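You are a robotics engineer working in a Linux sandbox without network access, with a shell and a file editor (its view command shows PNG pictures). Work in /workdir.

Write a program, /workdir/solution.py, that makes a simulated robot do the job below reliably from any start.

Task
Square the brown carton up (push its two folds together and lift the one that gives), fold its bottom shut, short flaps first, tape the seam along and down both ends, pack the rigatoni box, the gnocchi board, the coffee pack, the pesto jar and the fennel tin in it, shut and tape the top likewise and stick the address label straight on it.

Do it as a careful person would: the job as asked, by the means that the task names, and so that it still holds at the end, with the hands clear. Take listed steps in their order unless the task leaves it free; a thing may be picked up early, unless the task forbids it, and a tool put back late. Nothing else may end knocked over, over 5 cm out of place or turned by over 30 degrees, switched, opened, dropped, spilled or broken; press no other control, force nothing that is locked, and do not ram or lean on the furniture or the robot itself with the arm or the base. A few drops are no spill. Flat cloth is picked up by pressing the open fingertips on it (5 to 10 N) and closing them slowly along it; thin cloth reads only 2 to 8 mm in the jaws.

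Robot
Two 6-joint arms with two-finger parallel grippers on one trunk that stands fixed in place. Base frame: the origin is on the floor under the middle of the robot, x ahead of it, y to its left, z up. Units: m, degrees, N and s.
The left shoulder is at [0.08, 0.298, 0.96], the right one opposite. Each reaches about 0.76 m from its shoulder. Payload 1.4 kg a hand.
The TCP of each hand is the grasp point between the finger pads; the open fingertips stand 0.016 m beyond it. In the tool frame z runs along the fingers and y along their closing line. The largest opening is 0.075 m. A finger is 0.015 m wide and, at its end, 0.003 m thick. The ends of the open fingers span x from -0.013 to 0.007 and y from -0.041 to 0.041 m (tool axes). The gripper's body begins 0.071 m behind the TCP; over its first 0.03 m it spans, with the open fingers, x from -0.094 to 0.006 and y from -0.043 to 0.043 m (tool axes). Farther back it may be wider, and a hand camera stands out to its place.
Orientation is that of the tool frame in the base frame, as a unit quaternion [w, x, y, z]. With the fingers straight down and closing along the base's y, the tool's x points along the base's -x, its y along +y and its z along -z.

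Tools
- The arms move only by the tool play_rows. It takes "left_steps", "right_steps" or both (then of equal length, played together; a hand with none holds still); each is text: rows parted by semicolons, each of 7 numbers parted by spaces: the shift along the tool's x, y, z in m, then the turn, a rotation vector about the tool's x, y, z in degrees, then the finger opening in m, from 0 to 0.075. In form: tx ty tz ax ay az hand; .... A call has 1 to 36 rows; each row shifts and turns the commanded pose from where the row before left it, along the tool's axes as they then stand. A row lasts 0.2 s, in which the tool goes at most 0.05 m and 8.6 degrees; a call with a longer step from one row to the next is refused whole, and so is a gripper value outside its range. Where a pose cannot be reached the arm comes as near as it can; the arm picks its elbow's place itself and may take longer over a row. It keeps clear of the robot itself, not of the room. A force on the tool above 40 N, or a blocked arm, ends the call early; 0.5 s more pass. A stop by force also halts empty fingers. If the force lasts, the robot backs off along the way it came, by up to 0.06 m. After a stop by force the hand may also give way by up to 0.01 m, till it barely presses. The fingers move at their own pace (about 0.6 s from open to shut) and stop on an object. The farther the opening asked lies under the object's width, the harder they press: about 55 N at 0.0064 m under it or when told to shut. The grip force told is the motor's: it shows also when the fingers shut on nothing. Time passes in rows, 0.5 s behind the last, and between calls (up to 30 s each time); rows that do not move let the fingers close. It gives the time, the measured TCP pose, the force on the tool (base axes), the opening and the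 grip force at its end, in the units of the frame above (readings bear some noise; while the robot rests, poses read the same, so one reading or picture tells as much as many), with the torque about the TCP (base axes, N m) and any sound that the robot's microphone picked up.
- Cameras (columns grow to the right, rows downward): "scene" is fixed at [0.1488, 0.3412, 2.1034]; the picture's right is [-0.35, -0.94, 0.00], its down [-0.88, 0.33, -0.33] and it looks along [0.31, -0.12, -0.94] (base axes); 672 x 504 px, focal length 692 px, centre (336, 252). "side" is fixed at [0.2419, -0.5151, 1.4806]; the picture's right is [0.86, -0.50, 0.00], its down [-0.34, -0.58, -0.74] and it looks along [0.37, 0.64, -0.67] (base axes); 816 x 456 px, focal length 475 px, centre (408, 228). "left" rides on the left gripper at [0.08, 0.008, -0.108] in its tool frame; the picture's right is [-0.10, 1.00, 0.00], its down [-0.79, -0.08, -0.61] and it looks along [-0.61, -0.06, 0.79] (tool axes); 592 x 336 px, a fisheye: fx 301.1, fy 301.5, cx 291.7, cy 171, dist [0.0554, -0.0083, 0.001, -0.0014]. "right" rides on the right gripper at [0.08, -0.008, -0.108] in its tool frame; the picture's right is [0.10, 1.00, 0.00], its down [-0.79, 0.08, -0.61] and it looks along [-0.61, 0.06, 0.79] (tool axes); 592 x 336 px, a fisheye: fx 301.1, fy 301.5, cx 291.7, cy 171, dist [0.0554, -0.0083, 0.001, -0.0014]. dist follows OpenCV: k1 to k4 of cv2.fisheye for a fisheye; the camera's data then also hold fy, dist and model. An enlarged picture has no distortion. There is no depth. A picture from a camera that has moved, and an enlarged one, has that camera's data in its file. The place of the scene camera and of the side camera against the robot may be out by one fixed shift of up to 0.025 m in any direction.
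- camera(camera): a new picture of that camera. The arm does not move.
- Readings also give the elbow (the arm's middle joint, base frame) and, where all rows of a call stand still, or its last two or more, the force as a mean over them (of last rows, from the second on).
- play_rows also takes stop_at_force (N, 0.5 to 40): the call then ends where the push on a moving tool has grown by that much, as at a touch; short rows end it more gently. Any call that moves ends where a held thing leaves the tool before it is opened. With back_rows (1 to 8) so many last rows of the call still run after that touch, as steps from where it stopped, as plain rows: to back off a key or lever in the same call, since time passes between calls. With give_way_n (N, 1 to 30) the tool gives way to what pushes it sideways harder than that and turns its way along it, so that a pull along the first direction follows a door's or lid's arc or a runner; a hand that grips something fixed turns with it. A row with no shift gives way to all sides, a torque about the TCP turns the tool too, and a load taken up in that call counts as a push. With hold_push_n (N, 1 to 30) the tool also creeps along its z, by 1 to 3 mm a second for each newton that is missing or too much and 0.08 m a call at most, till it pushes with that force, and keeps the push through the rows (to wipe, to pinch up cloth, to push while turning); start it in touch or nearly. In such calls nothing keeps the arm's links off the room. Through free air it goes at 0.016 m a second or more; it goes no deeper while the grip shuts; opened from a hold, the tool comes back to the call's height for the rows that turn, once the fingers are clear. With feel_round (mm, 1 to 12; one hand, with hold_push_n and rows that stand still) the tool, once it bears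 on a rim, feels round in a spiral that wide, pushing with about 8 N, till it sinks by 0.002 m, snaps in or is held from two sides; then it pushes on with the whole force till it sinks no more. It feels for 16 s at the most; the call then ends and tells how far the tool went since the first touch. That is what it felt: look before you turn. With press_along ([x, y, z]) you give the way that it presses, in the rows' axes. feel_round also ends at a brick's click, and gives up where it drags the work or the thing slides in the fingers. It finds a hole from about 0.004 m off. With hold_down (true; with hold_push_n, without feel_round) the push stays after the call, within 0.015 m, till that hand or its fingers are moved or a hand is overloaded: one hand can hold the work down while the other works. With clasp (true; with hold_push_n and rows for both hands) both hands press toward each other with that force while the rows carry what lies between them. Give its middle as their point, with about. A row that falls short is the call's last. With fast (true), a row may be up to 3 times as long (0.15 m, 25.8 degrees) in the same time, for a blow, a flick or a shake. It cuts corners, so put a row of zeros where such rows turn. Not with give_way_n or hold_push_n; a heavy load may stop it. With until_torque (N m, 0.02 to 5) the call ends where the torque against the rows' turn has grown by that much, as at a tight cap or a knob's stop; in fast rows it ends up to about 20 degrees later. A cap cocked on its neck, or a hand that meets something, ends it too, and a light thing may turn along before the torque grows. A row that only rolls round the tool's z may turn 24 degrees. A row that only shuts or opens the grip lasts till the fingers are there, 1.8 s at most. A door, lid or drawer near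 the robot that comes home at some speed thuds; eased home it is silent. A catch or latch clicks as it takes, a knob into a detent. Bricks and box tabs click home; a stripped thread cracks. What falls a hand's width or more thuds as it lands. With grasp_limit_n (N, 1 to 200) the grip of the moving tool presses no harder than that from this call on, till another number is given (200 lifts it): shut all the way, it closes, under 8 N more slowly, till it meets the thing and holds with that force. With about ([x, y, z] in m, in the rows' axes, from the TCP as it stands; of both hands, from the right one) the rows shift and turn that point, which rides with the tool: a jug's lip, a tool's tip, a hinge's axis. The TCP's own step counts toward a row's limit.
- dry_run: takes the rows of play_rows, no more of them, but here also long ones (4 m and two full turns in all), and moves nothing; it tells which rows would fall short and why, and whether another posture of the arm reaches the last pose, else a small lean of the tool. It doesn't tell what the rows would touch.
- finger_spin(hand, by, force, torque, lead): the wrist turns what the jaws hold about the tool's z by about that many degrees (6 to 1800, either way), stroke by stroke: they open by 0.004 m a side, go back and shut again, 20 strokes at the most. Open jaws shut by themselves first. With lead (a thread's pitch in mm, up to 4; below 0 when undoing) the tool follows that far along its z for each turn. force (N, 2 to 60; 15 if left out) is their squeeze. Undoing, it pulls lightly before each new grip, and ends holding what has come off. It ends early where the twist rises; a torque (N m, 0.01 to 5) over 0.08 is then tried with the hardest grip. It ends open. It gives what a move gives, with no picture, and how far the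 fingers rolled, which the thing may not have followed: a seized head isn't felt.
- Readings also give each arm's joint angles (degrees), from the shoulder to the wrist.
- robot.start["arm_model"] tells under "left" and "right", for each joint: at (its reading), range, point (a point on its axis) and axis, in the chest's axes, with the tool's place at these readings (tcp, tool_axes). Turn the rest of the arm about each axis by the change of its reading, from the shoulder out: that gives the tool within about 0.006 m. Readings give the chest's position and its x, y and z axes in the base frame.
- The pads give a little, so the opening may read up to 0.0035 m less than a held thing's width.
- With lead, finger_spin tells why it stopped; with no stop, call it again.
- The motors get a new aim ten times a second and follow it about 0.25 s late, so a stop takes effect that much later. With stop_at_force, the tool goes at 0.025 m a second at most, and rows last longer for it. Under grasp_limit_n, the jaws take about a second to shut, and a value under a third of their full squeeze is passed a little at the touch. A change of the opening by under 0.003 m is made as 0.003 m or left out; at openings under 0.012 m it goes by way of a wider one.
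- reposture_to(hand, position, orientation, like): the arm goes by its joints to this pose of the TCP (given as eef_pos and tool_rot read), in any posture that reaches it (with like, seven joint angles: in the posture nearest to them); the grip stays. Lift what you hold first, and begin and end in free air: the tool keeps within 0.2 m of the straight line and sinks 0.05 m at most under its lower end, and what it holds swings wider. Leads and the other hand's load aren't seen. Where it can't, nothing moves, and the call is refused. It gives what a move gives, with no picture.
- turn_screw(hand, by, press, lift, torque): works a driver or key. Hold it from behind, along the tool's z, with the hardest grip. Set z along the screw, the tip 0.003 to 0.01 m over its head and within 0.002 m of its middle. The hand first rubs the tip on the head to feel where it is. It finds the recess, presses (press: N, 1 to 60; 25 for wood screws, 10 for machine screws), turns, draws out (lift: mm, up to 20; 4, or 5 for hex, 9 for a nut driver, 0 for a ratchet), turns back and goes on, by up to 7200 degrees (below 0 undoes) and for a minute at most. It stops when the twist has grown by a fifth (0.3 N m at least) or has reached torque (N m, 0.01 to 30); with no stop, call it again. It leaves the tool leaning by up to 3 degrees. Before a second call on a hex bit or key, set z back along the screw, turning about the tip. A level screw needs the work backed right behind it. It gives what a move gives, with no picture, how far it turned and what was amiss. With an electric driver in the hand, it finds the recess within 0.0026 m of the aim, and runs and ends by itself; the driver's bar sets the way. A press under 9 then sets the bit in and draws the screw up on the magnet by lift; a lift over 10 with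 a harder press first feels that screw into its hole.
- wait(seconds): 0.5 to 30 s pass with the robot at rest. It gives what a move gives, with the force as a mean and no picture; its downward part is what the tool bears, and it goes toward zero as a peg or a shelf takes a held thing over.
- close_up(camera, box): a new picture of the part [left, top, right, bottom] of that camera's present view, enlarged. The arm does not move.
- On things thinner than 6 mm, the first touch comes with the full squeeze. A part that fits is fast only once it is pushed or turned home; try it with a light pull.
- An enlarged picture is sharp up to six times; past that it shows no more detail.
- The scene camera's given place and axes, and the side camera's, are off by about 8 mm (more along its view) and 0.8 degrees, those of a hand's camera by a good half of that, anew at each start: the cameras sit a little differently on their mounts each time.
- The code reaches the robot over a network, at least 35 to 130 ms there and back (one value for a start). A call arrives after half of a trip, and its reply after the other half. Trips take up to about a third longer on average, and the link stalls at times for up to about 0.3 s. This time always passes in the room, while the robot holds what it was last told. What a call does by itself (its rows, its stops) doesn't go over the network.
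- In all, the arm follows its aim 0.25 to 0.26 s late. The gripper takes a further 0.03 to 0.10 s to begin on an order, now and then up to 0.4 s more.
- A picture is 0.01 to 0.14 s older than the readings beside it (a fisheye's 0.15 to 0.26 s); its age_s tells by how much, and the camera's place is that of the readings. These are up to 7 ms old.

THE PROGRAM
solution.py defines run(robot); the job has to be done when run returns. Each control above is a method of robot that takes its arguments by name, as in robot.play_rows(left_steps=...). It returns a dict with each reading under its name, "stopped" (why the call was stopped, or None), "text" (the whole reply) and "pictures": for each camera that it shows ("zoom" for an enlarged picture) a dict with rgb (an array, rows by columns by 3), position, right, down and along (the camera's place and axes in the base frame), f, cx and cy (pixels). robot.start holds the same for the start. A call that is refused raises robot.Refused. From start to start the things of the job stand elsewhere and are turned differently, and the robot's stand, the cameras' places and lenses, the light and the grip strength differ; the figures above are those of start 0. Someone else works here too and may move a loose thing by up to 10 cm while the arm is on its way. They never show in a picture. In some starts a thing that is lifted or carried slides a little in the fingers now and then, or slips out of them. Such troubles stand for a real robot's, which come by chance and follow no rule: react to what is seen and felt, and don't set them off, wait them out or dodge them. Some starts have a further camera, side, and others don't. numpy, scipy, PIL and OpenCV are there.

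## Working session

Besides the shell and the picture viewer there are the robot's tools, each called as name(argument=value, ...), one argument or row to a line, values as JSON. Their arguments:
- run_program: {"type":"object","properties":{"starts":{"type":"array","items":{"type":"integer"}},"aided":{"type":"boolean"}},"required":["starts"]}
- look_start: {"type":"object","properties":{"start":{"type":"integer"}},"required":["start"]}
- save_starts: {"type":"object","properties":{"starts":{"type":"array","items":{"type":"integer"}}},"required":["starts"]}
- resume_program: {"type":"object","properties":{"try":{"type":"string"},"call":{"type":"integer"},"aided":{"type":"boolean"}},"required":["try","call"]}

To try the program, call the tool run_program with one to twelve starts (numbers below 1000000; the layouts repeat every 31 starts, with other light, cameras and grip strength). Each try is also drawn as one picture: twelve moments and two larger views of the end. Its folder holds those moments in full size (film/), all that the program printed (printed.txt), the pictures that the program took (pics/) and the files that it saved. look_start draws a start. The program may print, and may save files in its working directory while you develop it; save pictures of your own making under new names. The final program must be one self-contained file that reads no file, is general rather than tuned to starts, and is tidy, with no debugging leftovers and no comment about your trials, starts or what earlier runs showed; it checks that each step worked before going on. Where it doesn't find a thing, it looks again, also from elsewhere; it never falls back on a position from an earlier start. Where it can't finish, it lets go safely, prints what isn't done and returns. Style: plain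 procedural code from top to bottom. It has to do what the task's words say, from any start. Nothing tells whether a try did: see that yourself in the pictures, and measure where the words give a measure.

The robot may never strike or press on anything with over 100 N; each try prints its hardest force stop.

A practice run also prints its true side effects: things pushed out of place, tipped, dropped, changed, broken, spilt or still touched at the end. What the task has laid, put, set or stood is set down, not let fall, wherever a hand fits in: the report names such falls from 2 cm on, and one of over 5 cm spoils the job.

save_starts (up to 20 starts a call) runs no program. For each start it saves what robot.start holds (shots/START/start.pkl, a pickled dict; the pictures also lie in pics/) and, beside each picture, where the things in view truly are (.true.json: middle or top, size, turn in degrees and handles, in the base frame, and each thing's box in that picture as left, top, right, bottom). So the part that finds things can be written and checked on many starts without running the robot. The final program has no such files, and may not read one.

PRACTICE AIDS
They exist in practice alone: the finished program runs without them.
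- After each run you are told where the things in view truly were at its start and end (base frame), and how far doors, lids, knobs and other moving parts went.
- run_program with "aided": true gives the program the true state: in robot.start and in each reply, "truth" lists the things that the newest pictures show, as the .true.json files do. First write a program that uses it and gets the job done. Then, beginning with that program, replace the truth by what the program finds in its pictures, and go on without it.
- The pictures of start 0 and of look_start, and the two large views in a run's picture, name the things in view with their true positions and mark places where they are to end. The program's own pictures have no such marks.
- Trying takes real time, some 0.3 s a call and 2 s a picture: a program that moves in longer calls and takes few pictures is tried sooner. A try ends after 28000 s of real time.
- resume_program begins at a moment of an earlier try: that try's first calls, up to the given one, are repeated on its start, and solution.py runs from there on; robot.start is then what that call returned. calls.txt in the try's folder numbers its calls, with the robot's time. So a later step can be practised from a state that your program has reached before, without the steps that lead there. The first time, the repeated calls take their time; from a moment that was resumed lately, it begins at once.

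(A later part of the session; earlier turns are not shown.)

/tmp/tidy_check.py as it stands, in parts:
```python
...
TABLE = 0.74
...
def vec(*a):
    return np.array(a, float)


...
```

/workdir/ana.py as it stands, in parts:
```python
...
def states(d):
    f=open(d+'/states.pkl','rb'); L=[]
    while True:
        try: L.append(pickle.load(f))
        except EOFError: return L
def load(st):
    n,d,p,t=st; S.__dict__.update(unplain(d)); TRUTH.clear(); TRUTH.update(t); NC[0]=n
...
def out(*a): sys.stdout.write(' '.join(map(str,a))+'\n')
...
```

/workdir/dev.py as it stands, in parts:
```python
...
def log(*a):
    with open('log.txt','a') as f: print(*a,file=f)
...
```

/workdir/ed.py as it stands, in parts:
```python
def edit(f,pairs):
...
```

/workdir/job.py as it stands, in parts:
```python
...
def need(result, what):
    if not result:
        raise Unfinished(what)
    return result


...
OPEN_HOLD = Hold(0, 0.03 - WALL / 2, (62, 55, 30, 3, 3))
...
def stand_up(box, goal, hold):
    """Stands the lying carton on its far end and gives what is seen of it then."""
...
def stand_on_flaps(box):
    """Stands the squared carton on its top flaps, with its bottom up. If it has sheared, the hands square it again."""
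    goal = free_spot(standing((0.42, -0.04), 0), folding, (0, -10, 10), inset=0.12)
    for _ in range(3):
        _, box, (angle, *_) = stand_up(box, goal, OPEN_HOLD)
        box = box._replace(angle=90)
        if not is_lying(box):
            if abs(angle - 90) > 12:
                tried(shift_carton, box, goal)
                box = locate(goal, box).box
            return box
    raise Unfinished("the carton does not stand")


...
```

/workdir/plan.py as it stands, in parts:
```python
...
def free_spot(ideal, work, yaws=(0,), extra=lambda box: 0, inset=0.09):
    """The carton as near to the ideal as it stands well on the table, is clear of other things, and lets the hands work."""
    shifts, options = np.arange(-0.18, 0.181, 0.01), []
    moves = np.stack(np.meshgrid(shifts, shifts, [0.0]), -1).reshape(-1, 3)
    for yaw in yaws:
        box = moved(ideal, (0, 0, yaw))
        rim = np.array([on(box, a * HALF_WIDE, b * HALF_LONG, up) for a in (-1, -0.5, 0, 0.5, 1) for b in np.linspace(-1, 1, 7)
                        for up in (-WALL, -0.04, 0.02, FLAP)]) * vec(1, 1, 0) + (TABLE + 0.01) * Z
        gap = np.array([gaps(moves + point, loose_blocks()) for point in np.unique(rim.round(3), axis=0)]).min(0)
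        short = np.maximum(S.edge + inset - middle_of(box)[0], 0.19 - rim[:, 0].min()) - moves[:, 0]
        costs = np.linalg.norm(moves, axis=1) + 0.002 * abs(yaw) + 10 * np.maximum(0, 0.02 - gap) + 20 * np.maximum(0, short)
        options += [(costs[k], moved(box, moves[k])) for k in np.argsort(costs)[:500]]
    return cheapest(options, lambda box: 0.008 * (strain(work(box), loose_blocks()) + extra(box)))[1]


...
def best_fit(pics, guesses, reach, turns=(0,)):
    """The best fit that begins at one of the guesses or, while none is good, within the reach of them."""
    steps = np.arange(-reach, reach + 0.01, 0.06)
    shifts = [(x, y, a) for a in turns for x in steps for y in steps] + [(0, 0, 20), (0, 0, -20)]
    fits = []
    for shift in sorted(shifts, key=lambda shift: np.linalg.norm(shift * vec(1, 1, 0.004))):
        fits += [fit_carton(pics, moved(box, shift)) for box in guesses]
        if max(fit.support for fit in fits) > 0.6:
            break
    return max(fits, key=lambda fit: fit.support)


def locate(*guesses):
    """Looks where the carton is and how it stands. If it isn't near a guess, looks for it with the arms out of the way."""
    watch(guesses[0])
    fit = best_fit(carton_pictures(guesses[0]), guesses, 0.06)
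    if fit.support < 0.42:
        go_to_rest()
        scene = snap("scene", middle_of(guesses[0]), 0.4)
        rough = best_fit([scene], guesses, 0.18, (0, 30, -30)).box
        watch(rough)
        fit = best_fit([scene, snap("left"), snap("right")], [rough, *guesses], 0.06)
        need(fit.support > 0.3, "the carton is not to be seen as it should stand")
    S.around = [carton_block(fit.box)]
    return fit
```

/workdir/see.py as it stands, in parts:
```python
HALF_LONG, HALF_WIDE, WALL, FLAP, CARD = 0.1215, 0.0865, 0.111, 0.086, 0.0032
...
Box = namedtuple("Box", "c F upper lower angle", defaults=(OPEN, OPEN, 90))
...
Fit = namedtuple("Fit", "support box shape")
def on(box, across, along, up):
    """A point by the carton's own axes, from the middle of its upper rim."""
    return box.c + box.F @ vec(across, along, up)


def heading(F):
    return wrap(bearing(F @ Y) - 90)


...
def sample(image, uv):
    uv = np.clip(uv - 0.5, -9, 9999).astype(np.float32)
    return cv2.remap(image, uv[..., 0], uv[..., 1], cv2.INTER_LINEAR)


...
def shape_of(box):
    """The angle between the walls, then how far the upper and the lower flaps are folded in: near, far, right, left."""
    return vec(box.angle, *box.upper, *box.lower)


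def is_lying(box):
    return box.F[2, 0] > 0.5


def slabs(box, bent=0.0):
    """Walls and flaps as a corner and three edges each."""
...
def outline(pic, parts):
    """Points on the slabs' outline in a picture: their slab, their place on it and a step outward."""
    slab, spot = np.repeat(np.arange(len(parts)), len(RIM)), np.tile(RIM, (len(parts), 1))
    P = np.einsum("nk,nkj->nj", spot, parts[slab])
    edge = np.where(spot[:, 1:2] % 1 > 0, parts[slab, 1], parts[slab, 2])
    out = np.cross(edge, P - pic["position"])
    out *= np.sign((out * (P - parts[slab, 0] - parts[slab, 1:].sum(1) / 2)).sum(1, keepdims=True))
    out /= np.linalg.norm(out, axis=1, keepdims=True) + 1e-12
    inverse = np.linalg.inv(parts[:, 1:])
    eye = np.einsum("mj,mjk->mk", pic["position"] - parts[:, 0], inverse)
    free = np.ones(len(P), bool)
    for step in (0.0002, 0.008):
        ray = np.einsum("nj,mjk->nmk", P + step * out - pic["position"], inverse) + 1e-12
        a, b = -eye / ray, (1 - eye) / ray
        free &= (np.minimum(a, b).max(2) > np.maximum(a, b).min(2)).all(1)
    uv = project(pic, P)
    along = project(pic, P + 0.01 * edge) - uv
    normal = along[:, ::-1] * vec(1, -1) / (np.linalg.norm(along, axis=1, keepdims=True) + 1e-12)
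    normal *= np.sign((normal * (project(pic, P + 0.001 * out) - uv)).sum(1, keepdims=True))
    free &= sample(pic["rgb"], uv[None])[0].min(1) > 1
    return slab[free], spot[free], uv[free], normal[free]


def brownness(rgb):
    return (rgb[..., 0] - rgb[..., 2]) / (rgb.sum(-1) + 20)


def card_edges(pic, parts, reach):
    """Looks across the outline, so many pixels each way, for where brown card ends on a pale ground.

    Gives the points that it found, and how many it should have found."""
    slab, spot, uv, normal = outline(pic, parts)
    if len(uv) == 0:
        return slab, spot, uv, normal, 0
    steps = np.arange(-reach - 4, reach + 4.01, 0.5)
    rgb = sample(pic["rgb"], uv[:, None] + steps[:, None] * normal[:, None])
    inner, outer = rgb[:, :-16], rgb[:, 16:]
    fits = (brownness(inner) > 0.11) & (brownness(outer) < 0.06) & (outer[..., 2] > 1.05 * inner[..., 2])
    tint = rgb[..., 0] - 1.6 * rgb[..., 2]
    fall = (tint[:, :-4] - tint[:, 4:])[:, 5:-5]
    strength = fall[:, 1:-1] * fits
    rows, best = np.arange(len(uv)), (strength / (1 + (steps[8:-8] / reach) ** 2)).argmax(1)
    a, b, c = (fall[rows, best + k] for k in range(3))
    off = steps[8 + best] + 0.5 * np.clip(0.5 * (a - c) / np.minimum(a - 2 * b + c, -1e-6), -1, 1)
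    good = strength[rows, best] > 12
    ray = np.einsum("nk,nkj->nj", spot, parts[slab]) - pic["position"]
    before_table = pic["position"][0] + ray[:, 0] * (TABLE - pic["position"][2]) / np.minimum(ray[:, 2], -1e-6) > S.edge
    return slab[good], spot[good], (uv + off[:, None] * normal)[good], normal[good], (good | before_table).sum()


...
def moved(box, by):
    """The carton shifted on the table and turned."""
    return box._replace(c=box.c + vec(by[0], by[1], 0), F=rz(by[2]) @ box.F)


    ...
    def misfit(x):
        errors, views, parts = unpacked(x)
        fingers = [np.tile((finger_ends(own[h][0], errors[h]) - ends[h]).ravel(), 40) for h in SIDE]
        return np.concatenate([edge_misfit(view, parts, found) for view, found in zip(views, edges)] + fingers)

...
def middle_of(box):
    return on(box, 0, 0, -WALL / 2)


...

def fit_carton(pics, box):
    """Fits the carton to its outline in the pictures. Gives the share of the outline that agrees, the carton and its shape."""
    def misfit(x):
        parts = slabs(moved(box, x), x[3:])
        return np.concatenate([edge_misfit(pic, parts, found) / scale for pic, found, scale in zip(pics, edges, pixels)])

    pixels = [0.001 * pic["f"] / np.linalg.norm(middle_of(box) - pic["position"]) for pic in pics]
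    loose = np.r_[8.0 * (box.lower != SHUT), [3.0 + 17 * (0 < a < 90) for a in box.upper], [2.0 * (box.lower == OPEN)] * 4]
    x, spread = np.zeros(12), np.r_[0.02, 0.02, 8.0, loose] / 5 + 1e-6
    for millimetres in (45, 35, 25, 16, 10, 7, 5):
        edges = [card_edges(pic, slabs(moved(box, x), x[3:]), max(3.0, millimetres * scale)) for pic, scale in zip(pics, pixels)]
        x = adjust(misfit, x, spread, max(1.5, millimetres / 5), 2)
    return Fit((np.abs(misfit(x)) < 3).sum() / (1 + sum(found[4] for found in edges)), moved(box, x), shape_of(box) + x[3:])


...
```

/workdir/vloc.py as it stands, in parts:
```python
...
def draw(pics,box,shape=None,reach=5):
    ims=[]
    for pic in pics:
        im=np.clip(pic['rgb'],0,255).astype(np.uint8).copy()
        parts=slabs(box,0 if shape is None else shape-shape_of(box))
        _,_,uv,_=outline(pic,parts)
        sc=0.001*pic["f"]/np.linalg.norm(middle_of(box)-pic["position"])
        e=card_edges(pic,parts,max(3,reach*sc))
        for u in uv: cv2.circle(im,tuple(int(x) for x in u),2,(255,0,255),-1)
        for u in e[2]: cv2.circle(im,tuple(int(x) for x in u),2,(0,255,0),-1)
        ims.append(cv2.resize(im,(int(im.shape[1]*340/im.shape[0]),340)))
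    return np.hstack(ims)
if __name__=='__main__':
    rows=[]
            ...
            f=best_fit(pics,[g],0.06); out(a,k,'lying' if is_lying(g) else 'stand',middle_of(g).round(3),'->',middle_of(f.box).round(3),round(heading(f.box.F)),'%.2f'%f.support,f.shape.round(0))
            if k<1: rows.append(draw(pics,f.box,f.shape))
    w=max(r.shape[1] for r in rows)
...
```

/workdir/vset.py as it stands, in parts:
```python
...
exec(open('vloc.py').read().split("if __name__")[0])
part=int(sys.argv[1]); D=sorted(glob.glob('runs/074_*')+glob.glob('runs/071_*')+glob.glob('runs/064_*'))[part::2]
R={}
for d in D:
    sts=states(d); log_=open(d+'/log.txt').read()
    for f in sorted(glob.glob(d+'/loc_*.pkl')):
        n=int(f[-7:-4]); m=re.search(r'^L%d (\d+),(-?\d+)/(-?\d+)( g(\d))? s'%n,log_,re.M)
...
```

```bash
cd /workdir; sed -n 1,222p pack.py
```

```text
Grasp = namedtuple("Grasp", "tilt offset twist lean", defaults=(0.0, 0.0, 0.0))


def is_long(name):
    return len(GOODS[name].size) > 1


def grasp_height(name, grasp):
    """How high above the foot of one of the goods the TCP goes."""
    return max(0.6 * S.shapes[name].height, 0.016 * cos(grasp.tilt) + 0.0075 * abs(sin(grasp.tilt)) + 0.04 * abs(sin(grasp.lean)))


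def round_good(name, at, grasp, back=0.0):
    """The open hand round one of the goods, or drawn back from there. The fingers are tilted toward its yaw."""
    R = rz(at.yaw + grasp.twist) @ rx(grasp.lean) @ ry(-grasp.tilt) @ DOWN
    return Way(vec(*at.p[:2], TABLE + grasp_height(name, grasp)) + grasp.offset * rz(at.yaw) @ X - back * R @ Z, R, 0.075)


def packing_grasp(name):
    return Grasp(0, 0.02) if is_long(name) else Grasp(35)


def fetching_grasps(name):
    """Grasps for the left hand, each with a cost for how awkward it is."""
    length, low = GOODS[name].size[0], GOODS[name].height < 0.02
    tilts = (-30, -15, 0, 15, 30, 40, 44 if low else 50)
    if not is_long(name):
        return [(0.1 * abs(tilt - 20), Grasp(tilt)) for tilt in tilts] + [(6, Grasp(50, -0.01))]
    return [(0.1 * abs(tilt - 10) + 10 * abs(part) + 0.2 * abs(twist) + 0.25 * abs(lean), Grasp(tilt, part * length, twist, lean))
            for tilt in tilts for part in (0, -0.2, 0.2, -0.36) for twist in (0, 10, -10, 20, -20)
            for lean in ((0, 8, -8) if low else (0, 10, -10, 20, -20))]


def hindrance(hand, name, at, grasp):
    blocks = [*S.around, *room_blocks()[2:], *loose_blocks(name)]
    return strain([{hand: round_good(name, at, grasp, back)} for back in (0, 0.07)], blocks)


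def best_grasp(hand, name, at, grasps):
    """Gives what hinders the best grasp, the thing with the yaw along which it is taken, and that grasp."""
    outward = bearing(at.p - vec(0.06, 0.3 * SIDE[hand], 0))
    if len(S.shapes[name].size) == 1:
        yaws = outward + np.arange(-120, 121, 20)
    else:
        yaws = at.yaw + np.arange(0, 360, 180 if is_long(name) else 90)
    at, grasp = cheapest([(cost + 0.02 * abs(wrap(yaw - outward)), (at._replace(yaw=yaw), grasp)) for yaw in yaws for cost, grasp in grasps],
                         lambda choice: 2 * hindrance(hand, name, *choice))[1]
    return hindrance(hand, name, at, grasp), at, grasp


def handover_spot(box, name, at, grasp):
    """A free place beside the carton where the left hand can set the thing down and the right hand can take it, after its cost."""
    def extra(spot):
        cost = 3000 * max(0, 0.01 + GOODS[name].size[0] / 2 - gaps(spot.p, S.around + loose_blocks(name)))
        cost += hindrance("left", name, spot, grasp._replace(twist=0, lean=0)) if cost < 60 else 0
        return cost + sum(best_grasp("right", name, spot._replace(p=spot.p + slip), [(0, packing_grasp(name))])[0] if cost < 60 else 500
                          for slip in (vec(0.008, 0.008, 0), vec(0, -0.008, 0)))

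    spots = [Find(vec(x, box.c[1] + HALF_LONG + y, at.p[2]), yaw, 0) for x in np.arange(max(0.3, S.edge + 0.055), 0.49, 0.02)
             for y in np.arange(0.07, 0.2, 0.02) for yaw in range(-160, 121, 20)]
    return cheapest([(20 * np.linalg.norm(spot.p - vec(0.38, 0.05, at.p[2])) + 30 * max(0, S.edge + 0.11 - spot.p[0])
                      + 0.02 * abs(spot.yaw + 20), spot) for spot in spots], extra)


def in_slot(box, name, far, level, up=0.0, grip=None):
    """The right hand with one of the goods in the carton: long ones on the right, round ones on the left, in two rows."""
    grasp, lean = packing_grasp(name), 20 * far
    height = CARD + level + grasp_height(name, grasp) * cos(lean) + 0.026 * sin(lean)
    return Way(on(box, 0.037 if far else -0.021, -0.006 if is_long(name) else 0.066, height - WALL + up),
               box.F @ ry(-lean) @ tool(90, grasp.tilt), grip)


def packing(box):
    return [{"right": in_slot(box, name, far, 0, up)} for name in ("coffee pack", "pesto jar") for far in (0, 1) for up in (0, 0.22)]


def packing_spot():
    return free_spot(standing((0.43, -0.17), 0, lower=SHUT), lambda at: packing(at) + holding(at))


def next_slot(name):
    """Whether it goes into the far row, and on what level. The board shares a row with one of the other long things."""
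    before = [other for other in S.packed if is_long(other) == is_long(name)]
    if len(before) == 2 or before == ["gnocchi board"]:
        return len(before) == 1, 0 if before[0] == "gnocchi board" and len(before) == 2 else GOODS[before[-1]].height
    return not before, 0


def lies_inside(box, name):
    pic = snap("scene", box.c, 0.2)
    return max(find_good(pic, S.shapes[name], box.c, (0.07, 0.1), TABLE + level).score for level in (CARD, 0.04)) > 1.1


def find_goods(box, errands):
    """Gives the goods that are seen on the table, and notes those that have slipped into the carton."""
    pic, unseen = spot_goods([name for name in reversed(GOODS) if name not in S.packed])
    if S.carried in unseen and lies_inside(box, S.carried):
        S.packed.append(S.carried)
        del S.goods[S.carried]
    lost = [name for name in unseen if name not in S.packed and not seek_good(pic, name, errands[name])]
    go_to_rest()
    return [name for name in reversed(GOODS) if name not in S.packed + lost]


def take_good(hand, name, at, grasp):
    """Goes to one of the goods, makes sure that it still lies there, and grips it."""
    over = round_good(name, at, grasp, 0.07)
    travel({hand: raised(over, max(0.03, (1.0 if hand == "right" else 0.92) - over.p[2]))})
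    play({hand: [over]}, rest=1)
    seen = find_good(snap(hand), S.shapes[name], at.p, 0.03)
    along, across, _ = (seen.p - at.p) @ rz(at.yaw)
    log(hand[0], name[:3], '%.1f/%.0f/%.0f' % (seen.score, 1000 * along, 1000 * across))
    turned = is_long(name) and abs(sin(seen.yaw - at.yaw)) > 0.3
    if seen.score < 0.55 or abs(across) > 0.018 or abs(along) > 0.026 or turned:
        doubt(at.p, name)
    else:
        at = at._replace(p=at.p + np.clip(across, -0.01, 0.01) * rz(at.yaw) @ Y)
    play({hand: [round_good(name, at, grasp, back) for back in (0.05, 0)]}, step=0.012, rest=1)
    if pose(hand)[0][2] > S.cmd[hand].p[2] + 0.01:
        raise Stopped("the fingers did not get round the " + name)
    play({hand: [S.cmd[hand]._replace(grip=0)]}, rest=1, grasp_limit_n=18)
    if width(hand) < 0.03:
        raise Stopped("the %s is not in the jaws" % name)
    S.load[hand], S.sources[hand] = (1.0, ZERO), S.cmd[hand]


def let_go(hand, opening):
    unload(hand)
    play({hand: [S.cmd[hand]._replace(grip=opening)]}, rest=2, grasp_limit_n=200)


def hand_over(box, name, at, grasp):
    """The left hand brings one of the goods to where the right hand can take it."""
    level, spot = grasp._replace(twist=0, lean=0), handover_spot(box, name, at, grasp)[1]
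    take_good("left", name, at, grasp)
    start, end = S.cmd["left"], round_good(name, spot, level)._replace(grip=0)
    play({"left": [raised(start, 0.03)]}, step=0.015)
    inward = (start.p - vec(0.06, 0.3, start.p[2])) / (start.p[0] - 0.06)
    clear = raised(start, 0.03)._replace(p=start.p + 0.03 * Z - max(0, start.p[0] + 0.12 - S.bounds[0]) * inward)
    blocks = loose_blocks(name)
    path = [blend(S.cmd["left"], clear, t) for t in (0.5, 1)] + swing_path("left", raised(end, 0.03), clear)
    if blocks and any(leeway("left", way, blocks) < 0.01 or gaps(way.p * vec(1, 1, 0) + TABLE * Z, blocks) < 0.11 for way in path[:-1]):
        path = [raised(way, 0.05) for way in [S.cmd["left"], *path]]
    play({"left": path + [raised(end, 0.015)]}, step=0.025, swing=6)
    play({"left": [raised(end, -0.003)]}, step=0.008, rest=1)
    S.goods[name] = spot
    let_go("left", 0.075)
    play({"left": [drawn_back(S.cmd["left"], 0.05), raised(drawn_back(S.cmd["left"], 0.06), 0.12)]})


def hooking(name, at, pulled=0.0, up=0.0):
    """The shut left fingers, leaning over the far edge of one of the goods."""
    outward = bearing(at.p - vec(0.06, 0.3, 0))
    across = rz(at.yaw) @ Y * np.sign(cos(at.yaw + 90 - outward))
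    along = -rz(at.yaw) @ X * np.sign(cos(at.yaw - outward))
    edge = at.p + 0.026 * across + 0.015 * along if is_long(name) else at.p + 0.026 * rz(outward) @ X
    return tip(edge + (0.014 - pulled) * rz(outward) @ X + (up - 0.003) * Z, tool(outward, 50), 0)


def draw_nearer(name):
    at = S.goods[name]
    travel({"left": hooking(name, at, 0.05, 0.12)})
    play({"left": [hooking(name, at, 0, 0.03)]})
    play({"left": [hooking(name, at), hooking(name, at, 0.08)]}, step=0.01)
    peek('hooked', c=at.p, half=0.2)
    play({"left": [hooking(name, at, 0.07, 0.02), hooking(name, at, 0.1, 0.15)]})
    S.goods[name] = at._replace(p=at.p - 0.06 * unit((at.p - vec(0.06, 0.3, 0)) * vec(1, 1, 0)))


def stow(box, name, at, grasp):
    """The right hand takes one of the goods and sets it down in the carton."""
    take_good("right", name, at, grasp)
    S.carried, (far, level) = name, next_slot(name)
    start, high = S.cmd["right"], box.c[2] + FLAP + 0.055
    end = in_slot(box, name, far, level)
    play({"right": [raised(start, 0.02)]}, step=0.012)
    play({"right": [raised(start, high - start.p[2])]})
    play({"right": swing_path("right", raised(end, high - end.p[2]))}, step=0.025, swing=6, rest=1)
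    play({"right": [raised(end, 0.03)]}, step=0.018)
    play({"right": [raised(end, -0.002)]}, step=0.008, rest=1)
    log('in', ((pose("right")[0] - end.p) * 1000).round(0))
    if pose("right")[0][2] > end.p[2] + 0.02:
        raise Stopped("the %s did not get down into the carton" % name)
    S.packed.append(name)
    del S.goods[name]
    let_go("right", min(0.075, width("right") + 0.014))
    play({"right": [raised(end, 0.05), raised(end, high - end.p[2])]}, step=0.02)


def pack_goods(box):
    """Packs the goods, the nearest first. Each move begins with a new look."""
    errands, S.carried = dict.fromkeys(GOODS, 0), None
    while len(S.packed) < len(GOODS):
        seen = [name for name in find_goods(box, errands) if errands[name] < 8]
        if len(S.packed) == len(GOODS):
            break
        need(seen, "not packed: " + ", ".join(name for name in GOODS if name not in S.packed))
        again = fit_carton([snap("scene", middle_of(box), 0.25)], box)
        if again.support < 0.4 or np.linalg.norm(again.box.c - box.c) > 0.007 or abs(heading(again.box.F) - heading(box.F)) > 2.5:
            box = locate(box).box
            box = bring_carton(box, packing_spot())
            go_to_rest()
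        board_waits = not any(map(is_long, S.packed)) and not errands["gnocchi board"]
        seen.sort(key=lambda name: np.linalg.norm(S.goods[name].p - vec(0.06, 0.3, 0)) + 0.3 * (name == "gnocchi board" and board_waits))
        plans = {name: best_grasp("right", name, S.goods[name], [(0, packing_grasp(name))]) for name in seen}
        name = next((name for name in seen if plans[name][0] < 3 + 4 * errands[name] and not (name == "gnocchi board" and board_waits)), None)
        if name:
            tried(stow, box, name, *plans[name][1:])
        else:
            plans = {name: best_grasp("left", name, S.goods[name], fetching_grasps(name)) for name in seen}
            name = cheapest([(max(3, plans[name][0]), name) for name in seen],
                            lambda name: max(0, handover_spot(box, name, *plans[name][1:])[0] - 8))[1]
            log('plan', name[:3], '%.0f' % plans[name][0]) if plans[name][0] > 3 else None
            if plans[name][0] > 6 and errands[name] < 3 and strain([{"left": hooking(name, S.goods[name])}]) < 25:
                tried(draw_nearer, name)
            else:
                tried(hand_over, box, name, *plans[name][1:])
        errands[name] += 1
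    return locate(box).box
```

```bash
cd /workdir; grep -n "^def \|^[A-Z_, ]* = " mot.py kin.py | cut -c1-150 | tr '\n' '|'; echo; sed -n 97,120p job.py; sed -n 401,420p job.py; sed -n 675,696p job.py; grep -n "outline(\|fit_carton\|Fit(" dry2.py dry.py | cut -c1-200
```

```text
mot.py:3:STIFFNESS = vec(380, 430, 230, 23, 13, 11)|mot.py:4:TIP = vec(-0.003, 0.0, 0.016)|mot.py:5:ZERO = np.zeros(3)|mot.py:21:S = State()|mot.py:24:def read_pose(hand):|mot.py:29:def offset_pose(hand, p, R, offsets):|mot.py:37:def true_pose(hand, p, R, errors):|mot.py:43:def pose(hand):|mot.py:47:def width(hand):|mot.py:51:def call(tool, **args):|mot.py:59:def begin(robot):|mot.py:73:def tool(azimuth, tilt=0.0, roll=0.0):|mot.py:78:def tip(p, R, grip=None, push=ZERO):|mot.py:83:def blend(a, b, t):|mot.py:87:def eased(hand, p, R, spare=3.0):|mot.py:97:                R = turn(unit(axis)) @ R|mot.py:105:def command(hand, way):|mot.py:118:def play(paths, step=0.03, swing=7.0, rest=0, **options):|mot.py:154:def contact(hand, way=None):|mot.py:160:def effort(hand):|mot.py:170:def guide(hand, ways, most=3.0, **options):|mot.py:182:def raised(way, by, grip=None):|mot.py:186:def drawn_back(way, by):|mot.py:190:def joint_path(hand, *postures):|mot.py:197:def swing_path(hand, goal, start=None, n=6):|mot.py:205:        R = arm_points(hand, q0 + t * (q1 - q0))[5]|mot.py:210:def travel(goals, rest=0):|kin.py:8:TABLE = 0.74|kin.py:9:SIDE = {"left": 1.0, "right": -1.0}|kin.py:10:LIMITS = np.array([[-148, 173], [-88, 118], [2, 175], [-88, 88], [2, 178], [-118, 118]], float)|kin.py:11:DOWN = np.diag([-1.0, 1.0, -1.0])|kin.py:12:WRIST_TO_TCP = np.array([0.044, 0.0, 0.1664])|kin.py:13:X, Y, Z = np.eye(3)|kin.py:16:def vec(*a):|kin.py:20:def unit(v):|kin.py:25:def rx(a):|kin.py:30:def ry(a):|kin.py:35:def rz(a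):|kin.py:40:def turn(v):|kin.py:44:def turn_of(R):|kin.py:48:def wrap(a):|kin.py:52:def sin(a):|kin.py:56:def cos(a):|kin.py:60:def ramp(a, xs, ys):|kin.py:64:def bearing(v):|kin.py:68:def arm_points(hand, q):|kin.py:71:    A = rz(-s * q[0])|kin.py:76:    R = A @ ry(q[1] + q[2] + q[3] - 180) @ rx(s * (q[4] - 90)) @ DOWN @ rz(-s * q[5])|kin.py:80:def solve_arm(hand, p, R):|kin.py:85:    M = rz(-az) @ R|kin.py:89:    N = (ry(phi) @ rx(yaw) @ DOWN).T @ M|
def study_carton():
    """Finds the flat carton and learns from many views of it how far the arms and cameras are from their readings."""
    play({h: joint_path(h, REST) for h in SIDE}, step=0.04, rest=1)
    for _ in range(3):
        S.overview = snap("scene")
        box = find_flat_carton(S.overview)
        if not box:
            continue
        pics, high = [snap("scene", middle_of(box))], vec(0, -10, -15, 0, 0, 0)
        for hand in SIDE:
            postures = need(study_postures(hand, box), "the flat carton is out of the hands' sight")
            play({hand: joint_path(hand, (REST + postures[0]) / 2 + high)}, step=0.045, swing=8)
            for q in postures:
                play({hand: joint_path(hand, q)}, step=0.045, swing=8, rest=2)
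                pics.append(snap(hand))
            play({hand: joint_path(hand, (REST + q) / 2 + high, REST)}, step=0.045, swing=8)
        box, support = calibrate(pics, box)
        S.cmd = {h: Way(*true_pose(h, *S.sent[h], S.errors[h]), 0.075) for h in SIDE}
        again = fit_carton([snap("scene", middle_of(box))], box)
        if min(support.values()) > 0.45 and again.support > 0.4 and np.linalg.norm(again.box.c - box.c) < 0.004:
            return box
    raise Unfinished("the flat carton was not found")


def square_up(box):
    gaps_to_try = iter((0.0145, 0.0125, 0.017, 0.0145))
    for tries in range(7):
        if box.angle < 10:
            if tries:
                survey_goods(box)
            box = make_room(box, 5 if tries else 22)
        base = base_of(box)
        if box.angle < 10:
            tried(break_creases, base, need(next(gaps_to_try, 0), "the folds do not give"))
            fit = locate(*lying_on(base, (20, 2, 35)))
        else:
            end = roomy_base(base, box.angle)
            tried(swing_walls, base, box.angle, end)
            fit = locate(*lying_on(end, (88, 65, 45)), box)
        box = lying(middle_of(fit.box), heading(fit.box.F), max(2.0, fit.shape[0]))
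        if 72 < box.angle < 108:
            return lying(middle_of(box), heading(box.F))
    raise Unfinished("the walls do not stay square")

def fold_flaps(box):
    """Folds the upper flaps in, the short ones first. The long ones spring back part of the way."""
    spot, far = free_spot(standing((0.42, -0.04 - 0.02 * bool(S.packed)), 0, lower=box.lower), folding, (0, -10, 10)), 0
    for tries in range(4):
        box = bring_carton(box, spot._replace(upper=box.upper))
        if far <= 18 and (tries or S.packed):
            _, box, (_, *leans) = locate(box._replace(upper=(5, 5, 5, 5)))
            if tries or max(leans[:2]) > 2.5:
                tried(spread_long_flaps, box)
                box = locate(box).box
        if far > 18 or tried(fold_short_flaps, box) and tried(lean_far_flap, box):
            tried(fold_long_flaps, box)
        _, box, (_, near, far, *_) = locate(*(box._replace(upper=upper) for upper in (SPRUNG, (5, 40, 88, 88), (5, 5, 25, 25))))
        if min(near, far) > 35:
            return box._replace(upper=SPRUNG)
    raise Unfinished("the flaps do not stay folded")


GUN_GRASP, GUN_PIVOT, DROOP = tool(180, -20), HANDLE + vec(0.14, 0.015, 0.003), 0.004 * Z
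OTHER_GUN_GRASPS = [tool(180, tilt, roll) for tilt, roll in ((0, 0), (0, 180), (22, 0), (-25, 180), (12, 180))]
END, TOP = HALF_LONG + ROLLER, ROLLER + 0.0016

dry2.py:10:G.update(find_goods=find_goods,fit_carton=lambda p,b:G['Fit'](1,b,0),find_good=lambda pic,n,p,*a,**k:G['Find'](p,min(S.goods.values(),key=lambda g:np.linalg.norm(g.p-p)).yaw,2),packed=lambd
```

```bash
cd /workdir; export OMP_NUM_THREADS=1 OPENBLAS_NUM_THREADS=1; sed -n 154,168p mot.py; cat > e1.py <<'E'
from ed import edit
edit('see.py',[
('''"""Points on the slabs' outline in a picture: their slab, their place on it and a step outward."""''',
 '''"""Points on the slabs' outline in a picture: their slab, their place on it, a step outward and their edge's length."""'''),
('''    normal = along[:, ::-1] * vec(1, -1) / (np.linalg.norm(along, axis=1, keepdims=True) + 1e-12)
''','''    length = 100 * np.linalg.norm(along, axis=1) + 1e-12
    normal = 100 * along[:, ::-1] * vec(1, -1) / length[:, None]
'''),
('''    return slab[free], spot[free], uv[free], normal[free]
''','''    return slab[free], spot[free], uv[free], normal[free], length[free]
'''),
('''    slab, spot, uv, normal = outline(pic, parts)
    if len(uv) == 0:''','''    slab, spot, uv, normal, _ = outline(pic, parts)
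    if len(uv) == 0:'''),
('''def fit_carton(pics, box):''','''def outline_seen(pic, parts, scale):
    """How many millimetres of the outline have card within and something else without, and how many no arm hides."""
    _, _, uv, normal, length = outline(pic, parts)
    if len(uv) == 0:
        return vec(0, 0)
    steps = (3 * scale + 4) * vec(-1, -0.83, 0.83, 1)
    rgb = sample(cv2.GaussianBlur(pic["rgb"], (0, 0), 0.8), uv[:, None] + steps[:, None] * normal[:, None])
    inner, outer = rgb[:, :2].mean(1), rgb[:, 2:].mean(1)
    differs = (np.linalg.norm(np.log((inner + 10) / (outer + 10)), axis=1) > 0.3) | (brownness(inner) > brownness(outer) + 0.05)
    grey = np.maximum(abs(brownness(inner)), abs(brownness(outer))) < 0.04
    hidden = grey & (inner.mean(1) < 0.6 * np.percentile(outer.mean(1), 75)) & (pic["name"] == "scene")
    return vec(length[differs & (brownness(inner) > 0.07)].sum(), length[~hidden].sum()) / scale


def fit_carton(pics, box):'''),
('''    return Fit((np.abs(misfit(x)) < 3).sum() / (1 + sum(found[4] for found in edges)), moved(box, x), shape_of(box) + x[3:])''',
'''    seen, whole = sum(outline_seen(pic, slabs(moved(box, x), x[3:]), scale) for pic, scale in zip(pics, pixels))
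    close = (np.abs(misfit(x)) < 3).sum() / (1 + sum(found[4] for found in edges))
    return Fit(0.75 * seen / (whole + 1) + 0.25 * close, moved(box, x), shape_of(box) + x[3:])'''),
])
edit('plan.py',[
('for fit in fits) > 0.6:','for fit in fits) > 0.78:'),
('if fit.support < 0.42:','if fit.support < 0.66:'),
('need(fit.support > 0.3,','need(fit.support > 0.45,'),
('''        rim = np.array([on(box, a * HALF_WIDE, b * HALF_LONG, up) for a in (-1, -0.5, 0, 0.5, 1) for b in np.linspace(-1, 1, 7)
                        for up in (-WALL, -0.04, 0.02, FLAP)]) * vec(1, 1, 0) + (TABLE + 0.01) * Z
''','''        rim = np.array([on(box, a * HALF_WIDE, b * HALF_LONG, up) for a in np.linspace(-1, 1, 11) for b in np.linspace(-1, 1, 15)
                        for up in np.linspace(-WALL, FLAP, 11)]) * vec(1, 1, 0) + (TABLE + 0.01) * Z
'''),
('''        costs = np.linalg.norm(moves, axis=1) + 0.002 * abs(yaw) + 10 * np.maximum(0, 0.02 - gap) + 20 * np.maximum(0, short)
''','''        cramp = 10 * np.maximum(0, 0.02 - gap) + 30 * np.maximum(0, 0.012 - gap) + 20 * np.maximum(0, short)
        costs = np.linalg.norm(moves, axis=1) + 0.002 * abs(yaw) + cramp
'''),
])
edit('job.py',[
('again.support > 0.4 and','again.support > 0.55 and'),
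('''        _, box, (angle, *_) = stand_up(box, goal, OPEN_HOLD)''','''        support, box, (angle, *_) = stand_up(box, goal, OPEN_HOLD)'''),
('''            if abs(angle - 90) > 12:
''','''            if abs(angle - 90) > 12 or support < 0.6:
'''),
])
edit('pack.py',[('again.support < 0.4 or','again.support < 0.6 or')])
E
python3 e1.py; sed -i 's/_,_,uv,_=outline/_,_,uv,_,_=outline/' vloc.py
cat > vre.py <<'E'
import sys,time,re
exec(open('vloc.py').read().split("if __name__")[0])
part=int(sys.argv[1]); D=sorted(glob.glob('runs/074_*')+glob.glob('runs/071_*'))[part::2]
A=[];B=[]
for d in D:
    sts=states(d); log_=open(d+'/log.txt').read()
    for f in sorted(glob.glob(d+'/loc_*.pkl')):
        n=int(f[-7:-4]); m=re.search(r'^L%d (\d+),(-?\d+)/(-?\d+)( g(\d))? s(\S+)(.*)'%n,log_,re.M)
        if not m: continue
        P,G,T,g,nc=pickle.load(open(f,'rb')); G=[Box(*x) for x in G]
        load([s for s in sts if s[0]<=n][-1])
        pics=[dict(p,rgb=cv2.imdecode(p['rgb'],1).astype(np.float32)) for p in P]
        r=best_fit(pics,G,0.06); c=middle_of(r.box)
        k=[all(np.all(a==b) for a,b in zip(g[2:],r.box[2:])) and is_lying(g)==is_lying(r.box) for g in G].index(True)
        a=re.search(r' a(\d+)',m[7]); a=int(a[1]) if a else 90
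        sc=fit_carton(pics[:1],r.box).support; A.append(r.support); B.append(sc)
        if r.support<0.7 or abs(c[0]*100-int(m[1]))>0.9 or abs(c[1]*100-int(m[2]))>0.9 or abs(heading(r.box.F)-int(m[3]))>1.5 or k!=int(m[5] or 0) or abs(a-r.shape[0])>6:
            out(d[5:],m[0][:60],'->','%.1f,%.1f/%.0f g%d s%.2f'%(*c[:2]*100,heading(r.box.F),k,r.support),r.shape[:3].round(0))
out(np.percentile(A,[2,10,50]).round(2),np.percentile(B,[2,10,50]).round(2))
E
(python3 vre.py 0 > /tmp/a0 2>&1 &) ; time python3 vre.py 1; sleep 20; cat /tmp/a0
```

```text
def contact(hand, way=None):
    """Where the hand's working point is, or would be at a waypoint."""
    p, R = pose(hand) if way is None else way[:2]
    return p + R @ S.point[hand]


def effort(hand):
    """The force that the working point exerts, judged by how far it lags behind its waypoint."""
    way = S.cmd[hand]
    q = solve_arm(hand, way.p, way.R)[0]
    near = np.array([contact(hand, arm_points(hand, q + d)[4:]) for d in np.vstack([np.zeros(6), 0.1 * np.eye(6)])])
    lever = (near[1:] - near[0]) / np.radians(0.1)
    softness = lever.T @ (lever / STIFFNESS[:, None]) + 0.0006 * np.eye(3)
    return way.push + np.linalg.solve(softness, contact(hand, way) - contact(hand))

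071_start80 L109 41,-5/2 g3 s0.85 -> 41.0,-5.0/2 g0 s0.96 [85. -1.  1.]
071_start83 L73 44,-9/2 s0.97 a2 -> 43.5,-8.7/2 g1 s0.99 [ 2. -0. -0.]
071_start83 L548 46,-11/46 g1 s0.50 [58. 58.] -> 46.1,-11.2/46 g0 s0.83 [90. 90. 90.]
071_start86 L86 36,-3/-5 g2 s0.72 a22 rw=22 -> 36.4,-2.8/-5 g0 s0.89 [22.  0.  0.]
071_start86 L121 41,-4/2 g3 s0.76 ERR [1. 5. 0.] -> 41.2,-3.6/3 g0 s0.90 [85.  1. -0.]
071_start86 L664 31,7/43 s0.72 off [-144.  136.] -> 38.4,-0.5/47 g0 s0.23 [90. 90. 90.]
071_start86 L808 29,20/20 s0.59 off [-22. 125.] -> 32.6,8.7/20 g0 s0.25 [90. 90. 90.]
071_start91 L78 40,-8/-2 s0.77 a22 rw=22 -> 39.5,-8.5/-2 g2 s0.90 [22.  0.  0.]
074_start102 L98 41,-4/2 s0.76 -> 41.3,-3.5/2 g3 s0.89 [83. -0. -1.]
074_start93 L270 45,-15/0 g1 s0.53 off [-29.  -1.] -> 41.2,-15.2/-1 g0 s0.80 [90.  0. -0.]
074_start93 L282 45,-15/1 g1 s0.51 off [-23.  -2.] -> 41.9,-15.1/0 g0 s0.76 [90.  0. -0.]
074_start93 L294 44,-15/-4 g1 s0.54 off [-36.   1.] -> 40.6,-15.1/-4 g0 s0.78 [90.  0. -0.]
074_start93 L306 45,-15/-2 g1 s0.49 off [-21.  -1.] -> 42.1,-15.2/-2 g0 s0.78 [90.  0. -0.]
074_start97 L67 37,-2/-4 s0.83 a23 -> 36.6,-1.9/-4 g2 s0.94 [23. -0.  0.]
[0.77 0.84 0.9 ] [0.63 0.77 0.92]
071_start100 L65 39,-20/-12 s0.77 a24 rw=23 -> 38.6,-20.3/-12 g2 s0.92 [24.  0.  0.]
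071_start87 L98 44,-4/3 s0.78 -> 44.2,-3.9/3 g0 s0.88 [84. -0.  0.]
071_start87 L149 42,-4/-0 g1 s0.68 [ 5. 54.] -> 41.8,-3.7/-0 g0 s0.85 [88. 54. 54.]
074_start94 L106 39,-11/-1 g1 s0.31 off [-124.  -11.] -> 45.8,-10.4/16 g3 s0.50 [73. -0.  0.]
[0.8  0.86 0.91] [0.78 0.88 0.94]
real	2m34.364s
user	2m30.365s
sys	0m0.324s
```

```bash
cd /workdir; export OMP_NUM_THREADS=1 OPENBLAS_NUM_THREADS=1; grep -B4 -A5 "^L149" runs/071_start87/log.txt | cut -c1-120; sed -i 's/if k<1: rows/if k<2: rows/' vloc.py; python3 vloc.py 071_87_149
```

```text
91:hang
L98 44,-4/3 s0.78
<s2 98 165s>
L109 42,-4/0 s0.72
L149 42,-4/-0 g1 s0.68 [ 5. 54.]
L169 42,-4/-0 s0.70 [54. 54.]
<s3 169 294s>
L180 42,-12/51 s0.75 [59. 53.]
<turn0 180 314s>
gun 1.35 1.48 5
071_87_149 0 stand [ 0.418 -0.037  0.882] -> [ 0.418 -0.037  0.882] 0 0.85 [88. 54. 54. 88. 90.  0. -0.  0. -0.]
071_87_149 1 stand [ 0.418 -0.037  0.882] -> [ 0.419 -0.037  0.882] 0 0.73 [88.  5. 54. 88. 92.  0. -0.  0. -0.]
071_87_149 2 stand [ 0.418 -0.037  0.882] -> [ 0.419 -0.038  0.882] 0 0.53 [89.  5.  5. 25. 28.  0. -0. -0. -0.]
```

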